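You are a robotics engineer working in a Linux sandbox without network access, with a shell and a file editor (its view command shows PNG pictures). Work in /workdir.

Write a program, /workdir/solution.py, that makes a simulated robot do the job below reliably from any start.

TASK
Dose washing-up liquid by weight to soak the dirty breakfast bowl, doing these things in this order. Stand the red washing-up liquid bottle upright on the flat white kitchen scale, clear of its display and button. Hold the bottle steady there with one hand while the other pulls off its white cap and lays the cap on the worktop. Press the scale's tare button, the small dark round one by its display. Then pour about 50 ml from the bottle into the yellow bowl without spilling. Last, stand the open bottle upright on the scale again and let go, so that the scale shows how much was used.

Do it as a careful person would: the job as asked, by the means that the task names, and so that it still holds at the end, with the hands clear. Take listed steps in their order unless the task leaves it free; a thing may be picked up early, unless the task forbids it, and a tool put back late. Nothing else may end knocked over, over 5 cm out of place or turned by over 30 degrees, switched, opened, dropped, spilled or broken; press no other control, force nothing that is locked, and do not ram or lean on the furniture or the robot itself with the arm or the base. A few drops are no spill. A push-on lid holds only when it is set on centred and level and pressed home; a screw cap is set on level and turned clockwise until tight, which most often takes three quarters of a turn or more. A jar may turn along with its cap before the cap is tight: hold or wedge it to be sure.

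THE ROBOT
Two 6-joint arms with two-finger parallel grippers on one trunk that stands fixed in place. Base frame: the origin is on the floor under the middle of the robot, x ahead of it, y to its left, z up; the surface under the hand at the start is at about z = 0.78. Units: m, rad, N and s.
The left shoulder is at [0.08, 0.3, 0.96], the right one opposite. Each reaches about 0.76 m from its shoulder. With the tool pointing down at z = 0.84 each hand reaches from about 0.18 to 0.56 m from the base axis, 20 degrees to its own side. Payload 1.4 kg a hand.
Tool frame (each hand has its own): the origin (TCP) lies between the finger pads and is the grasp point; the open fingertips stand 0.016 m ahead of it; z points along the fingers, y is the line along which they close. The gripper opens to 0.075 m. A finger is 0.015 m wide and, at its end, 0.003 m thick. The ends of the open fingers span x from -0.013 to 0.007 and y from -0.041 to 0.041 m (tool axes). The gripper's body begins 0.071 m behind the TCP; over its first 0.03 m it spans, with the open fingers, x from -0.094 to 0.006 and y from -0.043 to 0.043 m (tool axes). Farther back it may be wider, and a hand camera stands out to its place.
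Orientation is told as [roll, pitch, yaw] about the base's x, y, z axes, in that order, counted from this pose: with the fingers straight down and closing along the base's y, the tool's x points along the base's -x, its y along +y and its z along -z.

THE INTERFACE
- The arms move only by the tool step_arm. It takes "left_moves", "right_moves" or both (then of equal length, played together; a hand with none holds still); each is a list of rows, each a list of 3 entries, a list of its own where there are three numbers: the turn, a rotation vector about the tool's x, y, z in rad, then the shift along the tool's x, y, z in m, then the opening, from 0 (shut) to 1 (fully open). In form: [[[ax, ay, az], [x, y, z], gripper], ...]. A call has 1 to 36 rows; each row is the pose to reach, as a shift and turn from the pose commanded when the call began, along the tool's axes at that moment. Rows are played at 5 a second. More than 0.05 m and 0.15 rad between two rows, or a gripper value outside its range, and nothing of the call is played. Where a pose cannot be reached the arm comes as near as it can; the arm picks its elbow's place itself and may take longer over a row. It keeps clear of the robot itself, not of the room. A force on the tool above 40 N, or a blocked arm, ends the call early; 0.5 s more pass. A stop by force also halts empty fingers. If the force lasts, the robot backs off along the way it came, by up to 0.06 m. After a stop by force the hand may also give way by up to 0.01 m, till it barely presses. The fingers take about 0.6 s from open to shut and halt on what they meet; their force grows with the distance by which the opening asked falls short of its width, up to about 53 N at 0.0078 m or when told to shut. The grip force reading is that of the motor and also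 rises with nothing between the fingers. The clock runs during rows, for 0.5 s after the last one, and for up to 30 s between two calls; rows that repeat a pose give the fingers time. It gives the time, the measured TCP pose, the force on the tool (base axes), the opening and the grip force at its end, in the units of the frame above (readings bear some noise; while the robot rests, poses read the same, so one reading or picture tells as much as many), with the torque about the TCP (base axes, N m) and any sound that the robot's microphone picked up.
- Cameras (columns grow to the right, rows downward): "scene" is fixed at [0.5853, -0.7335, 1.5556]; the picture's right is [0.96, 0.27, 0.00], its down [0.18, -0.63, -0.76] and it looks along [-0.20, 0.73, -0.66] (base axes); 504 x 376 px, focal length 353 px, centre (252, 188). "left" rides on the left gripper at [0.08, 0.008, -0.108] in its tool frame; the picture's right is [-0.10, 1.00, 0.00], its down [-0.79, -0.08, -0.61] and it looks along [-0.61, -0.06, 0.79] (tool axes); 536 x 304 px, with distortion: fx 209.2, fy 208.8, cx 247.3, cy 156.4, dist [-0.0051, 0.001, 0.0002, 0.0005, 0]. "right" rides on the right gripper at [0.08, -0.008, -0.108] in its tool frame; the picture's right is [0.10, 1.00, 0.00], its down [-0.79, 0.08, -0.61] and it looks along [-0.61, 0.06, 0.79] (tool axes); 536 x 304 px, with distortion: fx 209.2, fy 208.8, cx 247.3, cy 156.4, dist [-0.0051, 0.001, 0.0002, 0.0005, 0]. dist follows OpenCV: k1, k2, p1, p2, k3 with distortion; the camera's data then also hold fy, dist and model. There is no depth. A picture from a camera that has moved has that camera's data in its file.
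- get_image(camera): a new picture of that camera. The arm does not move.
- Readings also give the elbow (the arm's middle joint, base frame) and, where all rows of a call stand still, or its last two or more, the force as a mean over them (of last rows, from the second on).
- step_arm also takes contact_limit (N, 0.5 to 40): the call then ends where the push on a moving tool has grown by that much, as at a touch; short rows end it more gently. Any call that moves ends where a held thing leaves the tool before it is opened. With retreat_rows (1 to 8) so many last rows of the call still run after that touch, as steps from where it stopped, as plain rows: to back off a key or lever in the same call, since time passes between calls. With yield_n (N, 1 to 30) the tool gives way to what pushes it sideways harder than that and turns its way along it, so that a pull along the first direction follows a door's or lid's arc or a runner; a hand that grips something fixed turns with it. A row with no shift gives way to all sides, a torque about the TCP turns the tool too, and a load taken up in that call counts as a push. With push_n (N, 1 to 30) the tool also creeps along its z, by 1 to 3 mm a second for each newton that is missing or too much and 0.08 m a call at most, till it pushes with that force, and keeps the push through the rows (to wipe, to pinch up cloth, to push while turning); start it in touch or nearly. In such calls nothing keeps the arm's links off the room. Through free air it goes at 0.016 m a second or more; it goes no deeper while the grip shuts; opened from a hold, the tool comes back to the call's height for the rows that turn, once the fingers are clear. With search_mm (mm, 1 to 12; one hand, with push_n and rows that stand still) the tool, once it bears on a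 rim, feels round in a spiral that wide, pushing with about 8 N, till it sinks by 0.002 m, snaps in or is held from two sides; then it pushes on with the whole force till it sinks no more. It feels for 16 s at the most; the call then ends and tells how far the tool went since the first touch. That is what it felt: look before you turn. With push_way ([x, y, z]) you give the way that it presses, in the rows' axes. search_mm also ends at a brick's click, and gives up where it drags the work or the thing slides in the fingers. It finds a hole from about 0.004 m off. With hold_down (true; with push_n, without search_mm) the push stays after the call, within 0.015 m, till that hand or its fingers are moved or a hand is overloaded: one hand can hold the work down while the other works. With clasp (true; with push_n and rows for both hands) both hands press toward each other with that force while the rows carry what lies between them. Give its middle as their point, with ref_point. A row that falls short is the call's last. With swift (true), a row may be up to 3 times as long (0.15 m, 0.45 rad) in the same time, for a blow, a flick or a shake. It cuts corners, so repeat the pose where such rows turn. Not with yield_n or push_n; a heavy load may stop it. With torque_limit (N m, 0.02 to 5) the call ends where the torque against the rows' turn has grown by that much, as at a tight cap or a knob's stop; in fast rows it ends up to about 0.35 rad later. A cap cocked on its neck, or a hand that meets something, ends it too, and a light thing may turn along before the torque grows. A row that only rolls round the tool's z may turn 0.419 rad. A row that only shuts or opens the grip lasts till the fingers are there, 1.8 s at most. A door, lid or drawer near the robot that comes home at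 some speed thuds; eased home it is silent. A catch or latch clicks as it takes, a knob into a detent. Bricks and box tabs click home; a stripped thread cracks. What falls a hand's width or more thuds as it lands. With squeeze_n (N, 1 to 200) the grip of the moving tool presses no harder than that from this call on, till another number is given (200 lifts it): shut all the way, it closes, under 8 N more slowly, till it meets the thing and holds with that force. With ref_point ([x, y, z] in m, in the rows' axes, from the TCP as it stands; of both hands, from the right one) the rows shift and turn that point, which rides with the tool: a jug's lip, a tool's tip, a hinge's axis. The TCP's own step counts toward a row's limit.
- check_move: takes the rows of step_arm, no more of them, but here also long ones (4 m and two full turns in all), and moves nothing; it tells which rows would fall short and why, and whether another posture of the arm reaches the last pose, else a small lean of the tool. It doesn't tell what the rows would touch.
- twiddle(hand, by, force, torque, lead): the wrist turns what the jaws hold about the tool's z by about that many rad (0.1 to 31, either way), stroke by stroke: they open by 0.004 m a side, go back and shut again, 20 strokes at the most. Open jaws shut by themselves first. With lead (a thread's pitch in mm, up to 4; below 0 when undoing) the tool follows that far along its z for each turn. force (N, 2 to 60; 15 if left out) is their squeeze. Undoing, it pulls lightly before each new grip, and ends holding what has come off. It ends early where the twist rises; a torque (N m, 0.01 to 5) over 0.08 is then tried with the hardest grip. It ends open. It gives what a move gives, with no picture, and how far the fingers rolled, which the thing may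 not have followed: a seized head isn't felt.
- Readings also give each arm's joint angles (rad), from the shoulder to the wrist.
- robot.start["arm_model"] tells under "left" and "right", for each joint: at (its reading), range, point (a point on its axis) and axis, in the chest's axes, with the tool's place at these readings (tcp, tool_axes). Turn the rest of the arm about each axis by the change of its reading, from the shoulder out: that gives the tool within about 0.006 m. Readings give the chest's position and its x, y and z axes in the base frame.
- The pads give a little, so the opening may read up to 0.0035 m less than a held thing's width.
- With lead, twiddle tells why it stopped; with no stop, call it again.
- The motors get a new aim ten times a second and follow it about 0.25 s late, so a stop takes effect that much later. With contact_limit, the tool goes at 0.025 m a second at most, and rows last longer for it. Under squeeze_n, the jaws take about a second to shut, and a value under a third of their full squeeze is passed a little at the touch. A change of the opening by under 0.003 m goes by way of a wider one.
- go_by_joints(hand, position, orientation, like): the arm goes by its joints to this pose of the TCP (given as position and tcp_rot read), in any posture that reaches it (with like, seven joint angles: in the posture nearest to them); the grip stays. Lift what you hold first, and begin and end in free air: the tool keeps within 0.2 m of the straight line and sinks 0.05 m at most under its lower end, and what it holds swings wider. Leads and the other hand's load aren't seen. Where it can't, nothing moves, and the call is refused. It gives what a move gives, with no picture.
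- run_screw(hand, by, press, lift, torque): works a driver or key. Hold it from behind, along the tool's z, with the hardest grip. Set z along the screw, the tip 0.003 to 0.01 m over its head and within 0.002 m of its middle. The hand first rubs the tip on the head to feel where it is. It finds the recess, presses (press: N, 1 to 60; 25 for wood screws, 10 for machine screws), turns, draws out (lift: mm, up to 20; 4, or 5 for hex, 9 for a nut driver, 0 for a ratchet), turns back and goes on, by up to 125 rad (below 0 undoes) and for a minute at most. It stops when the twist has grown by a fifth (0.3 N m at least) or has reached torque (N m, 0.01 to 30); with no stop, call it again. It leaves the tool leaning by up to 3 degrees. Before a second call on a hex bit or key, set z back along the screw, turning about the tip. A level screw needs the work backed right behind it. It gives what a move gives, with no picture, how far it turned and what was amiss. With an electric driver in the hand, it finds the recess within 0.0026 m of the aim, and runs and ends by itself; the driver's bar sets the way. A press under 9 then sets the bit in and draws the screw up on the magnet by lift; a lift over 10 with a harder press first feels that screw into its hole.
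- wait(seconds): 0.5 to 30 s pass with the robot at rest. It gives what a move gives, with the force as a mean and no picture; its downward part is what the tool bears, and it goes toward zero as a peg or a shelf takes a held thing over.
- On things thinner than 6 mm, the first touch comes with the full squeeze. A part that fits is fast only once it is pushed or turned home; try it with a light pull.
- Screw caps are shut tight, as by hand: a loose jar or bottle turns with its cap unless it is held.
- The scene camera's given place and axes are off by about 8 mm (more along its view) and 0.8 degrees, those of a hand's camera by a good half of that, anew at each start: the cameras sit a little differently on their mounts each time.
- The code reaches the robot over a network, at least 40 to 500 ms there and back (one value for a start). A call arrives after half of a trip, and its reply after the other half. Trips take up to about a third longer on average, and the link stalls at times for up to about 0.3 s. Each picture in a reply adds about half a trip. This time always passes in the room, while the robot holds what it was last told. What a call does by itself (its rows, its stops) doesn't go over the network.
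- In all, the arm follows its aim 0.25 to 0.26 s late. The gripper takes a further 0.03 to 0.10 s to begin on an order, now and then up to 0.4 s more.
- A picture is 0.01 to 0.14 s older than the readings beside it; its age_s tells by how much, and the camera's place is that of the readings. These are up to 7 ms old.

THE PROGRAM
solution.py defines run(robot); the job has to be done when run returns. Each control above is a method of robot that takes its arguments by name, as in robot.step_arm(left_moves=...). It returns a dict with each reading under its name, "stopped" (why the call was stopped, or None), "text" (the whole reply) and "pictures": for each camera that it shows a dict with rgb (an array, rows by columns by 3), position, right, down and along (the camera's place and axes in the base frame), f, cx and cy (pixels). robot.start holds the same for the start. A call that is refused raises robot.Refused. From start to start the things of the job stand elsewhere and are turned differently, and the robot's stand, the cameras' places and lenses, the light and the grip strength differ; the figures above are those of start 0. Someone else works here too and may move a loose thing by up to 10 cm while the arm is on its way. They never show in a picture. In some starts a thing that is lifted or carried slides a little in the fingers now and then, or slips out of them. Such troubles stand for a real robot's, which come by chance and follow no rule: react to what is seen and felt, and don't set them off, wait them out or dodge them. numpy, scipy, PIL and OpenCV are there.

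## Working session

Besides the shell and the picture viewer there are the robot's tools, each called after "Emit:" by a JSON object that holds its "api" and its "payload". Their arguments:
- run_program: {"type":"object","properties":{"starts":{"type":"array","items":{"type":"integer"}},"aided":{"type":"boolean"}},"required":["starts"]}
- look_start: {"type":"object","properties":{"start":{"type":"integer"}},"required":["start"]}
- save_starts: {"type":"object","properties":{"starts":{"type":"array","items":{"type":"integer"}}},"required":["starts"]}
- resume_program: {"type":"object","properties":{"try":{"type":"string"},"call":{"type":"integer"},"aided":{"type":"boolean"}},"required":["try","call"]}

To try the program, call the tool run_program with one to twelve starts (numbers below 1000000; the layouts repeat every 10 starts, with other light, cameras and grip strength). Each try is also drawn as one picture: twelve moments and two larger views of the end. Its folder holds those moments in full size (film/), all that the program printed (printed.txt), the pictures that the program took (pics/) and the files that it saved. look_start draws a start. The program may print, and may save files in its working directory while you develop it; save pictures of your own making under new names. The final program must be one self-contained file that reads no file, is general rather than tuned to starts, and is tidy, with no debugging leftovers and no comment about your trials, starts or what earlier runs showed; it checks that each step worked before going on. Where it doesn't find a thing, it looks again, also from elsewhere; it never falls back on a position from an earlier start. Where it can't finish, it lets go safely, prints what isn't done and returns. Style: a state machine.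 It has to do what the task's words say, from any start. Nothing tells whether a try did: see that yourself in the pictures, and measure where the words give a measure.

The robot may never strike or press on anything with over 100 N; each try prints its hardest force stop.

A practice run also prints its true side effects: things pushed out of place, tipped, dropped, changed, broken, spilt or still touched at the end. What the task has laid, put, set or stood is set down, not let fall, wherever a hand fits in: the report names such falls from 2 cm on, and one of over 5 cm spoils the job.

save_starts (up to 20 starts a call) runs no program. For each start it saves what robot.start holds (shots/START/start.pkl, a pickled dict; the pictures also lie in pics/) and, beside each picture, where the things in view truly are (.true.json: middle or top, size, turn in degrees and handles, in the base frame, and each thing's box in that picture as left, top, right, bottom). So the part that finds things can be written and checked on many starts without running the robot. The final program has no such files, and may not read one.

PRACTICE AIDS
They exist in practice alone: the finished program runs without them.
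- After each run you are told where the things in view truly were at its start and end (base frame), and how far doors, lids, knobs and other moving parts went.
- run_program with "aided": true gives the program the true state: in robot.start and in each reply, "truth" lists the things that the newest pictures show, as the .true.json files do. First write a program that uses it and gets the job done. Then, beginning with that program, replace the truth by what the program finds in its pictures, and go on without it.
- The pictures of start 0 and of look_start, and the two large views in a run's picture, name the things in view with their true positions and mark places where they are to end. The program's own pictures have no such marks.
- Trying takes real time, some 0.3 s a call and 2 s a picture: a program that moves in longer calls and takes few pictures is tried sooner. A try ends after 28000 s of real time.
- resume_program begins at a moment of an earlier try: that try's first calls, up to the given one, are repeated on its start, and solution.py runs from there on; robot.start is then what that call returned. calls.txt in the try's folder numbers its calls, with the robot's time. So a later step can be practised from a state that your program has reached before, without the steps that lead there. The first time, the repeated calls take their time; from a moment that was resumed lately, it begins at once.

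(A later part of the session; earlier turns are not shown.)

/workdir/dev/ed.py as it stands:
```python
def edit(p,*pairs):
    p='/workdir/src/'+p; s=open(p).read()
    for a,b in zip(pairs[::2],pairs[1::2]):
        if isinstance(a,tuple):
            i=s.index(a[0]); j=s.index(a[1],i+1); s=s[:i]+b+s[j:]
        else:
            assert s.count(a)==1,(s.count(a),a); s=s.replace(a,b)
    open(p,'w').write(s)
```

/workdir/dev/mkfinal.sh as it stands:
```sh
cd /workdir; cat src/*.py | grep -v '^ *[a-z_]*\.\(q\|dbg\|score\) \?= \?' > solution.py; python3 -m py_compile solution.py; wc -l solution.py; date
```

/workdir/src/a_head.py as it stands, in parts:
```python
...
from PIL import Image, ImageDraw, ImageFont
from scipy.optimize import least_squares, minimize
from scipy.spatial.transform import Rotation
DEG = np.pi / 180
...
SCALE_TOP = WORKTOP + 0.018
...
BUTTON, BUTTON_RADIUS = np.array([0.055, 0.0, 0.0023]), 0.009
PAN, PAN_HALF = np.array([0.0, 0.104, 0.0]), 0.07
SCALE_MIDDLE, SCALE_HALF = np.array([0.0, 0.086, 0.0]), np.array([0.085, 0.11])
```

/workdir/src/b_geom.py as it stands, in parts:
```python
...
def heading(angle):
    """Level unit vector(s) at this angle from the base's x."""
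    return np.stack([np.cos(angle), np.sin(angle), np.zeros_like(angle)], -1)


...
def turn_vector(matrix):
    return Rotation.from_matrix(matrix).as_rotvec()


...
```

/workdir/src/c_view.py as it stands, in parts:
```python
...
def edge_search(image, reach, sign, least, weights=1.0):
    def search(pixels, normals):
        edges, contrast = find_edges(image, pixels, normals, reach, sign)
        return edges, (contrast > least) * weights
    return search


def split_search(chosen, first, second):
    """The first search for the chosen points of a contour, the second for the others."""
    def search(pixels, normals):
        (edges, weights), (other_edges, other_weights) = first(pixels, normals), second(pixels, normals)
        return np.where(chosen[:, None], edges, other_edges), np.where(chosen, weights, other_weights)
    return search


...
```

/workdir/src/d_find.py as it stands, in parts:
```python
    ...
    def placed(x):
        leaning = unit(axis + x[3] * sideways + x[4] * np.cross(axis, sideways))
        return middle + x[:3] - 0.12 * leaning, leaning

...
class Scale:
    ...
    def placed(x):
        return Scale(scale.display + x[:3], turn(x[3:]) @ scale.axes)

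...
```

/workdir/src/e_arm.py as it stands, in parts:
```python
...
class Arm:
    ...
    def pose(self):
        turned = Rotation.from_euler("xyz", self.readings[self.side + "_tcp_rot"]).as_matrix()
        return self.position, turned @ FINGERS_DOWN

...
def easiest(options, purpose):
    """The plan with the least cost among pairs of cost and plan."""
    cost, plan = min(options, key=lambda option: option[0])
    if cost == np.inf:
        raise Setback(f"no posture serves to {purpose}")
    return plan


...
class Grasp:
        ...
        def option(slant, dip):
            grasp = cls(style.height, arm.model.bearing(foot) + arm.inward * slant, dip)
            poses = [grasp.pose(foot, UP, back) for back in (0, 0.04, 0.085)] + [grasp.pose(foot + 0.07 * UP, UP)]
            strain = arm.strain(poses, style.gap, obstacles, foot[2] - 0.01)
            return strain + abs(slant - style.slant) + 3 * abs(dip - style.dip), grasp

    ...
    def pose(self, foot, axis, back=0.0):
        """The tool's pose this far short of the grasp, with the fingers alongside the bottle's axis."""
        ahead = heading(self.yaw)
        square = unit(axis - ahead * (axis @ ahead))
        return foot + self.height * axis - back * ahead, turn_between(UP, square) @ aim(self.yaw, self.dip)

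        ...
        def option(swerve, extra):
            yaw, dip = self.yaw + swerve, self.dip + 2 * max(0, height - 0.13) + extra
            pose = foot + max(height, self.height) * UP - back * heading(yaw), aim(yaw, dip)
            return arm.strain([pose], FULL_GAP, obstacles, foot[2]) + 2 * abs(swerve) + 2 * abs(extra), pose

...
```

```bash
cd /workdir && sh dev/mkfinal.sh && cp solution.py dev/sol022.py && grep -n "open(\|pickle\|truth\|imwrite\|print(\|\.q\b\|\.dbg\|time\.\|TODO" solution.py; python3 -m pyflakes solution.py 2>&1 | head; python3 - <<'E'
import ast,re,collections
s=open('/workdir/solution.py').read(); t=ast.parse(s)
names=set()
for n in ast.walk(t):
    if isinstance(n,(ast.FunctionDef,ast.ClassDef)): names.add(n.name)
    if isinstance(n,ast.Name) and isinstance(n.ctx,ast.Store): names.add(n.id)
    if isinstance(n,ast.Attribute) and isinstance(n.ctx,ast.Store): names.add(n.attr)
    if isinstance(n,ast.arg): names.add(n.arg)
    if isinstance(n,ast.alias): names.add(n.asname or n.name)
c=collections.Counter(re.findall(r'\w+',s))
print([n for n in names if c[n]<2]); print(max(map(len,s.splitlines())), sum(len(l)>120 for l in s.splitlines()))
E
sed -n 44,356p solution.py
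```

```text
1561 solution.py
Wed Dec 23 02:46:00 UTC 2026
1107:                print(f"Setback in {state.__name__}: {trouble}")
1114:        print("Not done: " + "; ".join(undone) + "." if undone else f"Done: the scale shows that {self.used} g were used.")
python3.13: No module named pyflakes
['minimize', 'PAN_HALF']
126 12


# ---------------------------------------------------------------- geometry

def unit(v):
    v = np.asarray(v, float)
    return v / np.maximum(np.linalg.norm(v, axis=-1, keepdims=True), 1e-12)


def heading(angle):
    """Level unit vector(s) at this angle from the base's x."""
    return np.stack([np.cos(angle), np.sin(angle), np.zeros_like(angle)], -1)


def at_height(point, z):
    return np.array([point[0], point[1], z])


def turn(vector):
    """Rotation matrix of a rotation vector."""
    return cv2.Rodrigues(np.array(vector, float))[0]


def turn_vector(matrix):
    return Rotation.from_matrix(matrix).as_rotvec()


def turn_between(a, b):
    normal = np.cross(a, b)
    return turn(unit(normal) * np.arctan2(np.linalg.norm(normal), a @ b))


FINGERS_DOWN = np.diag([-1.0, 1.0, -1.0])


def aim(yaw, dip, roll=0.0):
    """Tool axes with the fingers heading along yaw, dipped below the level."""
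    return turn([0, 0, yaw]) @ turn([0, dip - np.pi / 2, 0]) @ FINGERS_DOWN @ turn([0, 0, roll])


def grid(*axes):
    return np.stack(np.meshgrid(*axes, indexing="ij"), -1)


def between(start, goal, stride, swing=0.12):
    """Evenly spaced poses on the straight way from one pose to another."""
    shift, rotation = goal[0] - start[0], turn_vector(start[1].T @ goal[1])
    count = int(max(np.linalg.norm(shift) / stride, np.linalg.norm(rotation) / swing)) + 1
    return [(start[0] + shift * share, start[1] @ turn(rotation * share)) for share in np.arange(1, count + 1) / count]


def gap_between(a, b):
    """Least distance between two sets of spheres (x, y, z, radius)."""
    return (np.linalg.norm(a[:, None, :3] - b[None, :, :3], axis=2) - a[:, None, 3] - b[None, :, 3]).min()


def bottle_spheres(foot, axis=UP):
    sizes = ((0.034, 0.034), (0.07, 0.034), (0.11, 0.034), (0.148, 0.034), (0.2, 0.019))
    return np.array([np.r_[foot + height * axis, radius] for height, radius in sizes])


def bowl_spheres(rim):
    ring = rim - 0.02 * UP + (BOWL_RADIUS - 0.02) * heading(np.arange(0, 360, 30) * DEG)
    return np.c_[np.vstack([ring, rim - 0.02 * UP]), np.full(13, 0.028)]


FULL_GAP = 0.075
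FINGERTIP = np.array([0.005, 0.0, 0.016])
FINGER_SPHERES = np.array([(0, 0.002, 0.012, 0.004), (-0.008, 0.006, -0.02, 0.011), (-0.01, 0.014, -0.05, 0.015),
                           (-0.047, 0.013, -0.058, 0.016), (-0.083, 0.015, -0.066, 0.012)])
HAND_SPHERES = np.array([(-0.06, 0.032, -0.082, 0.013), (-0.06, -0.032, -0.082, 0.013), (-0.01, 0, -0.08, 0.018),
                         (-0.085, 0, -0.074, 0.011), (-0.075, 0, -0.09, 0.022), (-0.044, 0, -0.11, 0.035),
                         (-0.044, 0, -0.16, 0.04), (0.08, 0, -0.11, 0.02), (0.03, 0, -0.125, 0.012)])


class Kinematics:
    """Closed-form model of one arm: yaw, shoulder, elbow, wrist pitch, wrist bend, roll."""

    def __init__(self, model, chest):
        joints = [0, 1, 3, 4, 5, 6]
        reading, limits, axis = (np.array(model[key])[joints] for key in ("at", "range", "axis"))
        point = np.array(model["point"])[joints] + chest
        tcp, axes = np.array(model["tcp"]) + chest, np.array(model["tool_axes"]).T
        wrist = point[5] + axis[5] * ((point[4] - point[5]) @ axis[5])
        self.root = at_height(point[0], point[1][2])
        self.links = np.linalg.norm(np.diff([self.root, *point[1:4], wrist], axis=0), axis=1)
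        self.wrist_in_tool = axes.T @ (wrist - tcp)
        offset = np.r_[0, reading[1:4] - self.solve(tcp, axes)[1:4], np.pi / 2, 0]
        self.low, self.high = limits[:, 0] - offset, limits[:, 1] - offset
        self.low[0], self.high[0], self.low[2] = -2.5, 2.5, 0.2

    def solve(self, position, axes):
        """Joint angles for a tool pose, or None where it is too far."""
        reach, upper, fore, hand = self.links
        wrist = position + axes @ self.wrist_in_tool - self.root
        yaw = np.arctan2(wrist[1], wrist[0])
        local = turn([0, 0, -yaw]) @ axes
        pitch = (np.arctan2(local[0, 2], local[2, 2]) + 1) % (2 * np.pi) - 1
        bend = np.arcsin(np.clip(local[1, 2], -1, 1))
        rest = turn([bend, 0, 0]) @ turn([0, -pitch, 0]) @ local
        out, up = np.hypot(*wrist[:2]) - reach - hand * np.sin(pitch), wrist[2] - hand * np.cos(pitch)
        cosine = (out ** 2 + up ** 2 - upper ** 2 - fore ** 2) / (2 * upper * fore)
        if abs(cosine) > 1:
            return None
        elbow = np.arccos(cosine)
        shoulder = np.arctan2(out, up) - np.arctan2(fore * np.sin(elbow), upper + fore * cosine)
        return np.array([yaw, shoulder, elbow, pitch - shoulder - elbow, bend, np.arctan2(rest[1, 0], rest[0, 0])])

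    def chain(self, q):
        """Places of shoulder, elbow and both wrist joints, and the tool's pose."""
        angles = np.r_[np.pi / 2, np.cumsum(q[1:4])][:, None]
        steps = self.links[:, None] * (np.sin(angles) * heading(q[0]) + np.cos(angles) * UP)
        joints = self.root + np.cumsum(steps, axis=0)
        axes = turn([0, 0, q[0]]) @ turn([0, angles[3, 0], 0]) @ turn([-q[4], 0, 0]) @ turn([0, 0, q[5]])
        return joints, joints[3] - axes @ self.wrist_in_tool, axes

    def pose(self, q):
        return self.chain(q)[1:]

    def margin(self, q):
        """Angle left to the nearest joint limit."""
        return -1.0 if q is None else min((q - self.low).min(), (self.high - q).min())

    def spheres(self, q, gap):
        """The arm and its hand, with the fingers this far apart, as spheres."""
        joints, position, axes = self.chain(q)
        finger = FINGER_SPHERES + [0, gap / 2, 0, 0]
        hand = np.vstack([finger, finger * [1, -1, 1, 1], HAND_SPHERES])
        limbs = [a + (b - a) * t for a, b in (joints[:2], joints[1:3]) for t in (0.25, 0.5, 0.75, 1)]
        motor = joints[3] + 0.07 * np.cross(unit(joints[3] - joints[2]), heading(q[0] + np.pi / 2))
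        return np.vstack([np.c_[position + hand[:, :3] @ axes.T, hand[:, 3]], np.c_[limbs + [motor], np.full(9, 0.042)]])

    def preload(self, q, lift):
        """Angles to command so that the soft joints rest at q while lifting this many newtons."""
        stiffness = np.array([80.0, 80.0, 80.0, 10.0, 10.0, 10.0])
        lever = (np.array([self.pose(q + step)[0][2] for step in 1e-5 * np.eye(6)]) - self.pose(q)[0][2]) / 1e-5
        return np.clip(q + lever * lift / stiffness, self.low + 0.005, self.high - 0.005)

    def bearing(self, point):
        return np.arctan2(point[1] - self.root[1], point[0] - self.root[0])


# ---------------------------------------------------------------- pictures

class View:
    """A white-balanced picture with its camera, which may be off by `slack` rad.  `hidden` marks covered pixels."""

    def __init__(self, picture, fixed=False):
        self.fixed, self.slack = fixed, 0.02 if fixed else 0.07
        rgb = np.asarray(picture["rgb"], np.float32)
        pale = rgb.min(2) * (rgb.max(2) < 252)
        white = np.median(rgb[pale >= np.percentile(pale, 85)], axis=0) + 1
        self.rgb = np.minimum(rgb * (white.min() / white), 255 * white.min() / white.max())
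        self.place = np.array(picture["position"], float)
        self.axes = Rotation.from_matrix(np.array([picture[k] for k in ("right", "down", "along")]).T).as_matrix()
        self.focal = np.array([picture["f"], picture.get("fy", picture["f"])])
        self.centre = np.array([picture["cx"], picture["cy"]]) - 0.5
        self.distortion = picture.get("dist", [0.0] * 5)
        self.hidden = np.zeros(self.rgb.shape[:2], np.float32)

    def project(self, points):
        local = (points - self.place) @ self.axes
        x, y = np.moveaxis(local[..., :2] / np.maximum(local[..., 2:], 1e-3), -1, 0)
        k1, k2, p1, p2, _ = self.distortion
        x, y = np.clip(x, -9, 9), np.clip(y, -9, 9)
        r2 = np.minimum(x * x + y * y, 3)
        gain = 1 + k1 * r2 + k2 * r2 * r2
        bent = [x * gain + 2 * p1 * x * y + p2 * (r2 + 2 * x * x), y * gain + p1 * (r2 + 2 * y * y) + 2 * p2 * x * y]
        return np.stack(bent, -1) * self.focal + self.centre

    def shows(self, pixels):
        size = np.array(self.rgb.shape[1::-1])
        return ((pixels > 2) & (pixels < size - 3)).all(-1) & (sample(self.hidden, pixels) < 0.5)

    def moved(self, shift, rotation=(0, 0, 0)):
        view = copy.copy(self)
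        view.place, view.axes = self.place + shift, turn(rotation) @ self.axes
        return view

    def seen_from(self, position, axes):
        """The same view, with the camera's place and axes told in a tool's frame."""
        view = copy.copy(self)
        view.place, view.axes = axes.T @ (self.place - position), axes.T @ self.axes
        return view

    def placed(self, point, z, known=None):
        """A distant point found in this view, put at its known height.

        The fixed camera is surest of the direction.  A hand's camera only confirms a known place that lies near.
        """
        sight = point - self.place
        if self.fixed:
            return point + sight * (z - point[2]) / sight[2]
        return known if known is not None and np.linalg.norm(point - known) < 0.09 else at_height(point, z)

    def hide_own_hand(self, position, axes, gap):
        finger = 1e-3 * np.array([(6, 0, 16), (6, 3.5, 16), (-9, 0, 12), (6, 8, -11), (6, 26, -52), (6, 26, -65),
                                  (-45, 0, -40), (-45, 26, -65), (6, 0, -65), (-45, 0, -65)]) + [0, gap / 2, 0]
        body = grid([0.006, -0.06], [-0.043, 0.043], [-0.062, -0.085]).reshape(-1, 3)
        for part in (finger, finger * [1, -1, 1], body):
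            outline = cv2.convexHull(self.project(position + part @ axes.T).round().astype(np.int32))
            cv2.fillConvexPoly(self.hidden, outline, 1)
            cv2.polylines(self.hidden, [outline], True, 1, 7)

    def hide_spheres(self, spheres, subject=None):
        """Mark what these spheres cover; with a subject, only those that lie in front of it."""
        depths = (spheres[:, :3] - self.place) @ self.axes[:, 2]
        limit = np.inf if subject is None else np.linalg.norm(subject - self.place)
        for sphere, pixel, depth in zip(spheres, self.project(spheres[:, :3]), depths):
            if depth > 0.1 and np.linalg.norm(sphere[:3] - self.place) < limit:
                cv2.circle(self.hidden, (int(pixel[0]), int(pixel[1])), int(self.focal[0] * sphere[3] / depth), 1, -1)


def sample(image, pixels):
    """Bilinear values of an image at an array of pixel places."""
    flat = pixels.reshape(-1, 2)
    padded = np.zeros((-(-len(flat) // 1024) * 1024, 2), np.float32)
    padded[:len(flat)] = flat
    values = cv2.remap(image, padded.reshape(-1, 1024, 2), None, cv2.INTER_LINEAR, borderMode=cv2.BORDER_REPLICATE)
    return values.reshape((-1,) + image.shape[2:])[:len(flat)].reshape(pixels.shape[:-1] + image.shape[2:])


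def find_edges(image, pixels, normals, reach, sign=0):
    """The strongest edge along each normal (rising, falling or either), and its contrast."""
    offsets = np.arange(-reach - 1, reach + 1.01, 0.25)
    profile = sample(image, pixels[:, None] + offsets[None, :, None] * normals[:, None])
    step, offsets = profile[:, 8:] - profile[:, :-8], offsets[4:-4]
    step = np.reshape(sign, (-1, 1)) * step if np.any(sign) else np.sqrt((step ** 2).reshape(step.shape[:2] + (-1,)).mean(2))
    best = (step * (1 - 0.3 * (offsets / reach) ** 2)).argmax(1)
    contrast = step[np.arange(len(step)), best] * ((best > 0) & (best < len(offsets) - 1))
    return pixels + offsets[best][:, None] * normals, contrast


def softened(misses):
    """Misses scaled so that stray large ones count little in a least-squares fit."""
    return np.sign(misses) * np.sqrt(np.log1p(misses ** 2))


def fit_outline(view, outline, spread, passes):
    """Fit a shape's parameters to the edges in a picture.

    outline(x) gives points of the shape's contour and their outward directions, and spread how far each
    parameter may stray from zero.  Each pass is a function that finds and weights edges near the contour.
    Blur may push all edges outward alike, which is fitted too.
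    Returns the parameters, which points lie on an edge, and which are in sight.
    """
    def misses(x):
        return ((view.project(outline(x[:-1])[0]) - edges) * normals).sum(1) + x[-1]

    x = np.zeros(len(spread) + 1)
    for number, search in enumerate(passes):
        points, outward = outline(x[:-1])
        pixels = view.project(points)
        normals, in_sight = unit(view.project(points + 1e-4 * outward) - pixels), view.shows(pixels)
        edges, weights = search(pixels, normals)
        weights = np.sqrt(weights * in_sight * view.shows(edges))
        noise, bleed = (0.4, 0.1) if number >= len(passes) - 2 else (1.5, 0.5)
        scales = np.r_[spread, bleed]
        x = least_squares(lambda x: np.r_[weights * softened(misses(x) / noise), x / scales], x,
                          x_scale=scales, ftol=1e-4).x
    return x[:-1], (weights > 0) & (np.abs(misses(x)) < 1.0), in_sight


def edge_search(image, reach, sign, least, weights=1.0):
    def search(pixels, normals):
        edges, contrast = find_edges(image, pixels, normals, reach, sign)
        return edges, (contrast > least) * weights
    return search


def split_search(chosen, first, second):
    """The first search for the chosen points of a contour, the second for the others."""
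    def search(pixels, normals):
        (edges, weights), (other_edges, other_weights) = first(pixels, normals), second(pixels, normals)
        return np.where(chosen[:, None], edges, other_edges), np.where(chosen, weights, other_weights)
    return search


def seen_mean(view, values, pixels):
    """Mean of the values whose pixels are in sight (over the last axis), and their share."""
    seen = view.shows(pixels)
    return (values * seen).sum(-1) / np.maximum(seen.sum(-1), 1), seen.mean(-1)


def fit_mount(view):
    """Shift and turn of a hand camera on its mount, from the outline of the open fingers; all in the tool's frame."""
    outline = np.array([((6, 41.6, 11), (6, 45.5, -11.2)), ((6, 45.5, -11.2), (6, 62.3, -51)),
                        ((6, 62.7, -55), (6, 62.5, -63)), ((-27, 37.5, -15), (-12, 37.5, 4.5))]) * 1e-3
    points, normals = [], []
    for side in (1, -1):
        for a, b in outline * [1, side, 1]:
            along = unit(view.project(b) - view.project(a))
            points += [a + share * (b - a) for share in (0.15, 0.38, 0.62, 0.85)]
            normals += [side * np.array([along[1], -along[0]])] * 4
        points += [[0.006, side * 0.0393, 0.016]] * 3
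        normals += [[0.0, -1.0]] * 3
    points, normals, grey = np.array(points), np.array(normals), view.rgb.mean(2)
    shifts = 1e-3 * grid(np.arange(-12, 13, 1.5), np.arange(-12, 13, 1.5), np.arange(-18, 19, 2)).reshape(-1, 3)
    shifts = shifts @ view.axes.T
    pixels, levelled = view.project(points[None] - shifts[:, None]), np.clip(grey, 30, 130)
    scores = (sample(levelled, pixels + 3 * normals) - sample(levelled, pixels - 3 * normals)).mean(1)
    mount = np.r_[shifts[scores.argmax()], 0, 0, 0]

    def misses(x):
        return ((view.moved(x[:3], x[3:]).project(points) - edges) * normals).sum(1)[contrast > 15]

    for reach in (5, 3):
        edges, contrast = find_edges(grey, view.moved(mount[:3], mount[3:]).project(points), normals, reach, 1)
        mount = least_squares(lambda x: np.r_[misses(x) / 0.5, x[:3] / 0.008, x[3:] / 0.003], mount,
                              loss="soft_l1", x_scale=0.003).x
    return mount if (np.abs(misses(mount)) < 1).sum() > 0.5 * len(points) else None
```

```bash
cd /workdir && python3 - <<'E'
exec(open('/workdir/dev/ed.py').read())
edit('a_head.py','least_squares, minimize','least_squares','PAN, PAN_HALF = np.array([0.0, 0.104, 0.0]), 0.07','PAN = np.array([0.0, 0.104, 0.0])')
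E
awk 'length>120{print FILENAME": "FNR": "$0}' src/*.py; sed -n 1,191p src/d_find.py; sed -n 237,293p src/d_find.py; sed -n 349,381p src/d_find.py
```

```text
src/a_head.py: 37: POOL_SHADES = np.array([(0.28, 87), (0.33, 70), (0.385, 62), (0.44, 51), (0.517, 39), (0.585, 30), (0.7, 18), (0.85, 0)])
src/b_geom.py: 130:         return np.vstack([np.c_[position + hand[:, :3] @ axes.T, hand[:, 3]], np.c_[limbs + [motor], np.full(9, 0.042)]])
src/c_view.py: 87:     step = np.reshape(sign, (-1, 1)) * step if np.any(sign) else np.sqrt((step ** 2).reshape(step.shape[:2] + (-1,)).mean(2))
src/d_find.py: 84:     """How well the bottle's outline fits (0 to 1), and its foot and axis.  With capped, the cap's outline counts too."""
src/d_find.py: 229:     passes = [split_search(near_side, edge_search(np.maximum(yellow, 0.14), r, 1, 0.025), edge_search(yellow, r, -1, 0.025))
src/e_arm.py: 86:                 excess = max(max(np.linalg.norm(b[0] - a[0]) / stride, np.linalg.norm(turn_vector(a[1].T @ b[1])) / swing)
src/e_arm.py: 250:         return easiest([option(swerve * DEG, extra * DEG) for swerve in range(-30, 31, 5) for extra in range(-10, 31, 5)],
src/f_job.py: 33:         print("Not done: " + "; ".join(undone) + "." if undone else f"Done: the scale shows that {self.used} g were used.")
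src/f_job.py: 239:             raised = self.scale and (np.abs(self.scale.offset(view.placed(foot, SCALE_TOP), SCALE_MIDDLE)) < SCALE_HALF).all()
src/f_job.py: 259:         panel = np.vstack([BUTTON + 0.015 * heading(np.arange(0, 360, 60) * DEG), np.outer([-0.02, 0, 0.02], [1, 0, 0])])
src/f_job.py: 435:             poses = [hold.pose(place, turned) for place in (above + 0.01 * heading(yaw), foot, foot - 0.085 * heading(yaw))]
src/f_job.py: 438:         turned = easiest([option(offset * DEG, lean * DEG) for offset in range(-60, 61, 5) for lean in (0, 3, 6, 9, 12)],

# ---------------------------------------------------------------- finding things

def places_near(view, point, radius, step=0.01):
    """Places to try around a point, also higher and lower by as much as the camera may err."""
    offsets = grid(*[np.arange(-radius, radius + step / 2, step)] * 2, [0]).reshape(-1, 3)
    level = point + offsets[np.linalg.norm(offsets, axis=1) <= radius]
    layers = round(view.slack * np.linalg.norm(point - view.place) / (1.5 * step))
    return np.vstack([level + 1.5 * step * layer * UP for layer in range(-layers, layers + 1)])


def best_places(places, scores, least):
    """The few best-scoring places that lie apart."""
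    best, scores = [], scores.copy()
    while len(best) < 4 and scores.max() > least:
        best.append(places[scores.argmax()])
        scores[np.linalg.norm(places - best[-1], axis=1) < 0.018] = 0
    return best


def redness(view):
    red, green, blue = np.moveaxis(view.rgb, 2, 0)
    return (red - np.maximum(green, 2 * green - blue)) / (red + 30)


def yellowness(view):
    red, green, blue = np.moveaxis(view.rgb, 2, 0)
    return (np.minimum(np.minimum(red, green), 2 * green - 0.85 * red) - blue) / (green + 30)


def blueness(view):
    red, _, blue = np.moveaxis(view.rgb, 2, 0)
    return (blue - red) / (blue + red + 60)


def bottle_contour(view, foot, axis, heights, sides, profile=BOTTLE_PROFILE):
    """Points where the sight lines graze a bottle, and the outward directions there."""
    radius = np.interp(heights, *profile.T)
    slope = (np.interp(heights + 1e-4, *profile.T) - radius) / 1e-4
    centres = foot[..., None, :] + heights[:, None] * axis
    along = (view.place - centres) @ axis
    across = view.place - centres - along[..., None] * axis
    cosine = np.clip((radius + slope * along) / np.linalg.norm(across, axis=-1), -0.95, 0.95)[..., None]
    radial = cosine * unit(across) + sides[:, None] * np.sqrt(1 - cosine ** 2) * np.cross(axis, unit(across))
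    return centres + radius[:, None] * radial, radial - slope[:, None] * axis


def bottle_front(view, foot, axis, height, radius, angles):
    """Points of a circle round a bottle's axis, at these angles from the side that faces the camera."""
    across = unit(np.cross(axis, view.place - foot))[..., None, :]
    angles = np.array(angles)[:, None] * DEG
    return foot[..., None, :] + height * axis + radius * (
        np.cos(angles) * np.cross(across, axis) + np.sin(angles) * across)


def score_bottles(view, feet, axis, play):
    """How well a bottle at each of these places, give or take the play, explains the red in a picture (1 at best)."""
    def front(spread, *circles):
        return np.concatenate([bottle_front(view, feet, axis, *circle, (-spread, 0, spread)) for circle in circles], 1)

    def paleness(points, enough):
        pixels = view.project(points)
        return seen_mean(view, np.clip((enough - sample(highlights_filled, pixels)) / 0.19, 0, 1) ** 2, pixels)

    def stray(points):
        pixels = view.project(points)
        return seen_mean(view, np.clip(sample(red, pixels) / 0.5, 0, 1) ** 2, pixels)[0]

    red = redness(view)
    highlights_filled = cv2.morphologyEx(red, cv2.MORPH_CLOSE, np.ones((9, 9)))
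    from_below = (view.place - feet[:, None]) @ axis < 0.17  # the shoulder then gleams, and the top's near edge shows
    pale_foot, foot_seen = paleness(front(40, (0.01, 0.032), (0.024, 0.032)), 0.26)
    pale_top, top_seen = paleness(front(55, (0.144, 0.032), (0.153, 0.031), (0.162, 0.028)),
                                  np.where(from_below, 0.3, 0.44))
    heights = np.array([0.01, 0.025, 0.06, 0.1, 0.125, 0.145, 0.16, 0.175])
    sides = [bottle_contour(view, feet, axis, heights, np.full(len(heights), side)) for side in (1, -1)]
    beside = np.maximum(*[stray(contour + play * outward) for contour, outward in sides])
    beyond = stray(front(55, (-play, 0.03 + play), (0.213 + play, np.where(from_below[..., None], 0.015, -0.015))))
    in_sight = np.interp(foot_seen + top_seen, [0.2, 0.6, 2], [0, 0.85, 1])
    return (1 - np.hypot(pale_foot, pale_top) - beside - 0.8 * beyond) * in_sight


def fit_bottle(view, foot, axis=UP, capped=False):
    """How well the bottle's outline fits (0 to 1), and its foot and axis.  With capped, the cap's outline counts too."""
    def both_sides(millimetres):
        return np.tile(millimetres * 1e-3, 2), np.repeat([1, -1], len(millimetres))

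    neck_shows = unit(view.place - foot - 0.18 * axis) @ axis < 0.72
    body = both_sides(np.r_[np.arange(8, 149, 5), np.arange(152, 173, 3), np.arange(176, 191 * neck_shows, 2)])
    cap = both_sides(np.arange(199, 212 * capped))
    ends = [(0.001, 0.031, -1)] + [(CAP_SPAN[0], 0.016, 1)] * capped
    angles = np.linspace(-40, 40, 8)
    plain = np.r_[(body[0] < LABEL_SPAN[0]) | (body[0] > LABEL_SPAN[1]), np.ones(8 * len(ends) + len(cap[0]), bool)]
    white = np.arange(len(plain)) >= len(plain) - len(cap[0])
    sideways = unit(np.cross(axis, view.place - foot))
    middle = foot + 0.12 * axis

    def placed(x):
        leaning = unit(axis + x[3] * sideways + x[4] * np.cross(axis, sideways))
        return middle + x[:3] - 0.12 * leaning, leaning

    def outline(x):
        foot, axis = placed(x)
        parts = [bottle_contour(view, foot, axis, *body)]
        parts += [(bottle_front(view, foot, axis, height, radius, angles), np.tile(way * axis, (len(angles), 1)))
                  for height, radius, way in ends]
        parts += [bottle_contour(view, foot, axis, *cap, np.array([(0, CAP_WIDTH / 2)]))]
        return [np.vstack(part) for part in zip(*parts)]

    def outer_search(reach):
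        def search(pixels, normals):
            edges, contrast = find_edges(view.rgb, pixels, normals, reach)
            label_ends = sample(red, edges + 1.5 * normals) > sample(red, edges - 1.5 * normals) + 0.1
            return edges, np.where(plain, contrast > 8, (contrast > 14) & ~label_ends)
        return search

    red = np.clip(redness(view), 0, 0.5)
    reach = max(4, round(0.014 * view.focal[0] / np.linalg.norm(middle - view.place)))
    passes = [edge_search(red, r, -1, np.where(plain, 0.04, 0.12), np.where(plain, ~white, 0.12))
              for r in (reach, reach, 4)]
    passes += [outer_search(r) for r in ((4, 3, 2) if capped else (3, 2))]
    spread = np.array([0.02, 0.02, 0.02, *((0.03, 0.007) if capped else (0.06, 0.025))])
    x, matched, in_sight = fit_outline(view, outline, spread, passes)
    foot, axis = placed(x)
    outlined = (matched * (1 + plain)).sum() / ((in_sight * (1 + plain)).sum() + 10)
    filled = score_bottles(view, foot[None], axis, 4 * np.linalg.norm(middle - view.place) / view.focal[0])[0]
    fit_bottle.q = outlined, filled
    return outlined * filled, (foot, axis)


def find_bottle(view, near, radius, axis=UP, capped=False):
    """Foot and axis of the bottle that has its foot within this radius of a place, or None."""
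    sideways = unit(np.cross(axis, view.place - near))
    fits = [(0.3, None), fit_bottle(view, near, axis, capped)]
    for leaning in (unit(axis + lean * sideways) for lean in (0, view.slack, -view.slack)):
        if max(quality for quality, _ in fits) < 0.62:
            feet = places_near(view, near + 0.12 * (axis - leaning), radius)
            scores = score_bottles(view, feet, leaning, 0.012) - np.abs(feet[:, 2] - near[2])
            fits += [fit_bottle(view, foot, leaning, capped) for foot in best_places(feet, scores, 0.35)]
    return max(fits, key=lambda fit: fit[0])[1]


def silhouette(view, foot, axis, profile):
    """A mask of the pixels that a round thing with these heights and radii covers."""
    ring = heading(np.arange(0, 360, 20) * DEG) @ turn_between(UP, axis).T
    circles = [view.project(foot + height * axis + radius * ring) for height, radius in profile]
    mask = np.zeros_like(view.hidden)
    for pair in zip(circles, circles[1:]):
        cv2.fillConvexPoly(mask, cv2.convexHull(np.vstack(pair).round().astype(np.int32)), 1)
    return mask


def bottle_shift(view, foot, axis, capped):
    """How far down and aside a partly hidden bottle shows from where it is expected; None where too little shows."""
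    def agreement(place):
        covered = silhouette(view, place, axis, BOTTLE_PROFILE)
        blank = silhouette(view, place, axis, [(height, CAP_WIDTH / 2) for height in CAP_SPAN]) * capped
        shoulder = silhouette(view, place, axis, BOTTLE_PROFILE[1:])
        label = silhouette(view, place, axis, [(height, BOTTLE_WIDTH / 2) for height in LABEL_SPAN]) * (1 - shoulder)
        return (covered * (1 - blank) * np.maximum(evidence, label - 1)).sum()

    evidence = np.clip(redness(view) / 0.17 - 1, -1, 1) * (view.rgb.max(2) > 50)
    evidence = np.maximum(evidence, view.hidden - 1)
    sideways = unit(np.cross(axis, view.place - foot))
    shifts = grid(np.arange(-0.04, 0.085, 0.005), np.arange(-0.024, 0.025, 0.006)).reshape(-1, 2)
    scores = np.array([agreement(foot - down * axis + aside * sideways) for down, aside in shifts])
    square_centimetre = (0.01 * view.focal[0] / np.linalg.norm(foot - view.place)) ** 2
    likely = shifts[scores > scores.max() - square_centimetre]
    return likely.mean(0) if np.ptp(likely[:, 0]) < 0.028 else None


def bottle_pivot(view):
    """The angle of a held bottle about the line between the fingers, or None, from a view in that tool's frame.

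    The farther the bottle's lower part has swung away from the hand's camera, the narrower it looks.
    """
    def clearest(angle):
        axis = turn([0, -angle, 0]) @ [-1, 0, 0]
        pixels = view.project(bottle_contour(view, -0.1 * axis, axis, 0.025 + 0.05 * upward, sides)[0])
        return sample(edges, pixels + strays[..., None] * [1, 0]).mean(1).max()

    upward, sides = np.tile(np.linspace(0, 1, 20), 2), np.repeat([1, -1], 20)
    strays = grid(np.arange(-8, 8.1, 0.5), np.arange(-5, 6), np.arange(-3, 4)).reshape(-1, 3)
    strays = strays @ [1 - upward, upward, upward * sides]
    steps = np.linalg.norm(cv2.Sobel(view.rgb, cv2.CV_32F, 1, 0, scale=1 / 8), axis=2)
    edges, angles = steps / (steps + 8), np.arange(0, 45, 0.5) * DEG
    scores = np.array([clearest(angle) for angle in angles])
    bottle_pivot.q = scores.max(), scores[np.abs(angles - angles[scores.argmax()]) > 4 * DEG].max()
    return angles[scores.argmax()] if scores.max() > 0.4 else None


class Scale:
    """Where the scale stands: the middle of its display, and its axes."""

    def __init__(self, display, axes):
        self.display, self.axes = display, axes

    def at(self, local):
        return self.display + local @ self.axes.T

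    def offset(self, point, part):
        """Level offset of a point from a part of the scale, in the scale's axes."""
        return ((point - self.at(part)) @ self.axes)[:2]

    def yaws(self, spread):
        """Turns to try for this scale, up to so many degrees either way."""
        return turn_vector(self.axes)[2] + np.arange(-spread, spread + 1, 5) * DEG


def find_scale(view, near, radius, yaws, levels, least=0.58):
    """The scale that has its display within this radius of a place, and by one of these levels above it, or None."""
    matches = [match for level in levels for match in match_panel(view, near + level * UP, radius, yaws)]
    find_scale.score = max(match[0] for match in matches)
    return max([(least, None), *matches], key=lambda match: match[0])[1]


def match_panel(view, near, radius, yaws):
    """For each yaw, the score and the scale where a level plane looks most like a green display and a dark button."""
    def summed(image, mask):
        return cv2.filter2D(image, -1, mask.astype(np.float32))[half:-half, half:-half]

    step, half = 0.003, 26
    span = np.arange(-round(radius / step) - half, round(radius / step) + half + 1) * step
    places = near + grid(span, span, [0])[:, :, 0]
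    pixels = view.project(places)
    colour, seen = np.log(sample(view.rgb, pixels) + 20), view.shows(pixels).astype(np.float32)
    green = (colour[..., 1] - colour[..., ::2].max(2)) * seen
    features = np.dstack([colour.mean(2) * seen, 5 * np.clip(green, -0.02, 0.1)])
    filling = cv2.blur(features, (21, 21)) / np.maximum(cv2.blur(seen, (21, 21)), 1e-3)[..., None]
    features += filling * (1 - seen[..., None])
    patch, middle = grid(*[np.arange(-half, half + 1) * step] * 2, [0])[:, :, 0], np.array([0.02, 0, 0])
    for yaw in yaws:
        axes = turn([0, 0, yaw])
        local = (patch @ axes + middle)[..., :2]
        display = (np.abs(local) < DISPLAY_HALF).all(-1)
        button = np.linalg.norm(local - BUTTON[:2], axis=-1) < BUTTON_RADIUS + 0.001
        window = (np.abs(local - [0.012, 0.012]) < [0.068, 0.032]).all(-1)
        pattern = cv2.GaussianBlur(np.dstack([-0.4 * display - 0.8 * button, 0.3 * display]), (0, 0), 1.2)
        pattern = ((pattern - pattern[window].mean(0)) * window[..., None]).astype(np.float32)
        variance = (summed(features ** 2, window) - summed(features, window) ** 2 / window.sum()).sum(2)
        scores = cv2.matchTemplate(features, pattern, cv2.TM_CCORR)
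        scores /= np.sqrt(np.maximum(variance, 0) + 0.003 * window.sum()) * np.linalg.norm(pattern)
        tint = summed(green, display) / display.sum()
        scores *= (0.018 < tint) & (tint < 0.2) & (summed(seen, button) > 0.7 * button.sum())
        spot = np.unravel_index(scores.argmax(), scores.shape)
        yield scores[spot], Scale(places[half:, half:][spot] - axes @ middle, axes)


def pool_volume(view, rim):
    """Millilitres in the bowl, from the size and shade of the blue pool; None where the pool cannot be made out."""
    def seen_over_rim(points):
        crossing = points + (view.place - points) * (rim[2] - points[..., 2:]) / (view.place[2] - points[..., 2:])
        return np.linalg.norm(crossing - rim, axis=-1) < BOWL_RADIUS - 0.007

    step, level = 0.001, rim - 0.052 * UP
    places = level + grid(*[np.arange(-0.06, 0.06, step)] * 2, [0])[:, :, 0]
    pixels = view.project(places)
    blue = (sample(blueness(view), pixels) > 0.05) & seen_over_rim(places)
    blue = cv2.morphologyEx(blue.astype(np.uint8), cv2.MORPH_OPEN, np.ones((5, 5), np.uint8))
    floor = np.linalg.norm(places - level, axis=-1) < 0.03
    if (view.shows(pixels) & seen_over_rim(places))[floor].mean() < 0.6:
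        return None
    if not blue.any():
        return 0.0
    hull = cv2.convexHull(places[blue > 0][:, :2].astype(np.float32))
    radius, centre = np.sqrt(cv2.contourArea(hull) / np.pi), places[blue > 0].mean(0)
    pool_volume.q = radius, 0, 0
    if radius > 0.028:
        ring = heading(np.arange(0, 360, 6) * DEG)
        least = np.where(seen_over_rim(centre + (radius + 0.001) * ring), 12, np.inf)
        passes = [edge_search(view.rgb[..., 0].copy(), reach, 1, least) for reach in (7, 4, 3, 2)]
        x, matched, _ = fit_outline(view, lambda x: (centre + [x[0], x[1], 0] + (radius + x[2]) * ring, ring),
                                    np.full(3, 0.01), passes)
        radius += x[2] * (matched.sum() >= 24)
    inwards = cv2.distanceTransform(blue, cv2.DIST_L2, 3)
    core = np.median(sample(view.rgb, pixels[inwards > 0.4 * inwards.max()]), axis=0)
    by_size, by_shade = np.interp(radius, *POOL_RADII.T), np.interp(core[1] / core[2], *POOL_SHADES.T)
    pool_volume.q = round(radius, 4), round(by_size, 1), round(by_shade, 1), core.round()
    dull = core[0] > 0.25 * core[2]
    return float(by_size if dull else np.clip(by_shade, by_size, by_size + 18))
```

```bash
cd /workdir && python3 - <<'E'
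exec(open('/workdir/dev/ed.py').read())
edit('a_head.py','(0.517, 39), (0.585, 30), (0.7, 18), (0.85, 0)])','(0.517, 39), (0.585, 30), (0.7, 18),\n                        (0.85, 0)])')
edit('b_geom.py','''        return np.vstack([np.c_[position + hand[:, :3] @ axes.T, hand[:, 3]], np.c_[limbs + [motor], np.full(9, 0.042)]])
''','''        return np.vstack([np.c_[position + hand[:, :3] @ axes.T, hand[:, 3]],
                          np.c_[limbs + [motor], np.full(9, 0.042)]])
''')
edit('c_view.py','''    step = np.reshape(sign, (-1, 1)) * step if np.any(sign) else np.sqrt((step ** 2).reshape(step.shape[:2] + (-1,)).mean(2))
''','''    if np.any(sign):
        step = np.reshape(sign, (-1, 1)) * step
    else:
        step = np.sqrt((step ** 2).reshape(step.shape[:2] + (-1,)).mean(2))
''')
edit('d_find.py',"and its foot and axis.  With capped, the cap's outline counts too.","and its foot and axis.  With capped, the cap counts too.",
'''    passes = [split_search(near_side, edge_search(np.maximum(yellow, 0.14), r, 1, 0.025), edge_search(yellow, r, -1, 0.025))
              for r in (round(1.6 * reach), reach, 4, 3, 2)]
''','''    passes = [split_search(near_side, edge_search(np.maximum(yellow, 0.14), r, 1, 0.025),
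                           edge_search(yellow, r, -1, 0.025)) for r in (round(1.6 * reach), reach, 4, 3, 2)]
''')
edit('e_arm.py','''                excess = max(max(np.linalg.norm(b[0] - a[0]) / stride, np.linalg.norm(turn_vector(a[1].T @ b[1])) / swing)
                             for a, b in zip(leg, leg[1:]))
''','''                excess = max(max(np.linalg.norm(b[0] - a[0]) / stride,
                                 np.linalg.norm(turn_vector(a[1].T @ b[1])) / swing) for a, b in zip(leg, leg[1:]))
''','''        return easiest([option(swerve * DEG, extra * DEG) for swerve in range(-30, 31, 5) for extra in range(-10, 31, 5)],
                       "look at the bottle")
''','''        return easiest([option(swerve * DEG, extra * DEG)
                        for swerve in range(-30, 31, 5) for extra in range(-10, 31, 5)], "look at the bottle")
''')
edit('f_job.py','''        print("Not done: " + "; ".join(undone) + "." if undone else f"Done: the scale shows that {self.used} g were used.")
''','''        if undone:
            print("Not done: " + "; ".join(undone) + ".")
        else:
            print(f"Done: the scale shows that {self.used} g were used.")
''','''            raised = self.scale and (np.abs(self.scale.offset(view.placed(foot, SCALE_TOP), SCALE_MIDDLE)) < SCALE_HALF).all()
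''','''            higher = view.placed(foot, SCALE_TOP)
            raised = self.scale and (np.abs(self.scale.offset(higher, SCALE_MIDDLE)) < SCALE_HALF).all()
''','''        panel = np.vstack([BUTTON + 0.015 * heading(np.arange(0, 360, 60) * DEG), np.outer([-0.02, 0, 0.02], [1, 0, 0])])
''','''        panel = np.vstack([BUTTON + 0.015 * heading(np.arange(0, 360, 60) * DEG),
                           np.outer([-0.02, 0, 0.02], [1, 0, 0])])
''','''            poses = [hold.pose(place, turned) for place in (above + 0.01 * heading(yaw), foot, foot - 0.085 * heading(yaw))]
''','''            poses = [hold.pose(place, turned)
                     for place in (above + 0.01 * heading(yaw), foot, foot - 0.085 * heading(yaw))]
''','''        turned = easiest([option(offset * DEG, lean * DEG) for offset in range(-60, 61, 5) for lean in (0, 3, 6, 9, 12)],
                         "set the bottle down")
''','''        turned = easiest([option(offset * DEG, lean * DEG)
                          for offset in range(-60, 61, 5) for lean in (0, 3, 6, 9, 12)], "set the bottle down")
''')
E
sh dev/mkfinal.sh && cp solution.py dev/sol022.py && awk 'length>120' solution.py | wc -l && python3 dev/fake.py 0 1 | grep -c Done; diff <(cat src/*.py) solution.py
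```

```text
1572 solution.py
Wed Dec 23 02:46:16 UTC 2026
0
10
309d308
<         fit_outline.dbg=(view.project(outline(x[:-1])[0]),edges,weights>0,x)
488d486
<     fit_bottle.q = outlined, filled
549d546
<     bottle_pivot.q = scores.max(), scores[np.abs(angles - angles[scores.argmax()]) > 4 * DEG].max()
564d560
<     axes_by_neck.q = score, np.array(shift) - reach
619d614
<     find_scale.score = max(match[0] for match in matches)
685d679
<     fit_panel.q = matched[on_button].sum(), matched[~on_button].sum()
706d699
<     read_display.q = sorted((round(float(likeness(g)), 3), g) for g in range(grams - 40, grams + 40))[-3:]
728d720
<     pool_volume.q = radius, 0, 0
739d730
<     pool_volume.q = round(radius, 4), round(by_size, 1), round(by_shade, 1), core.round()
```

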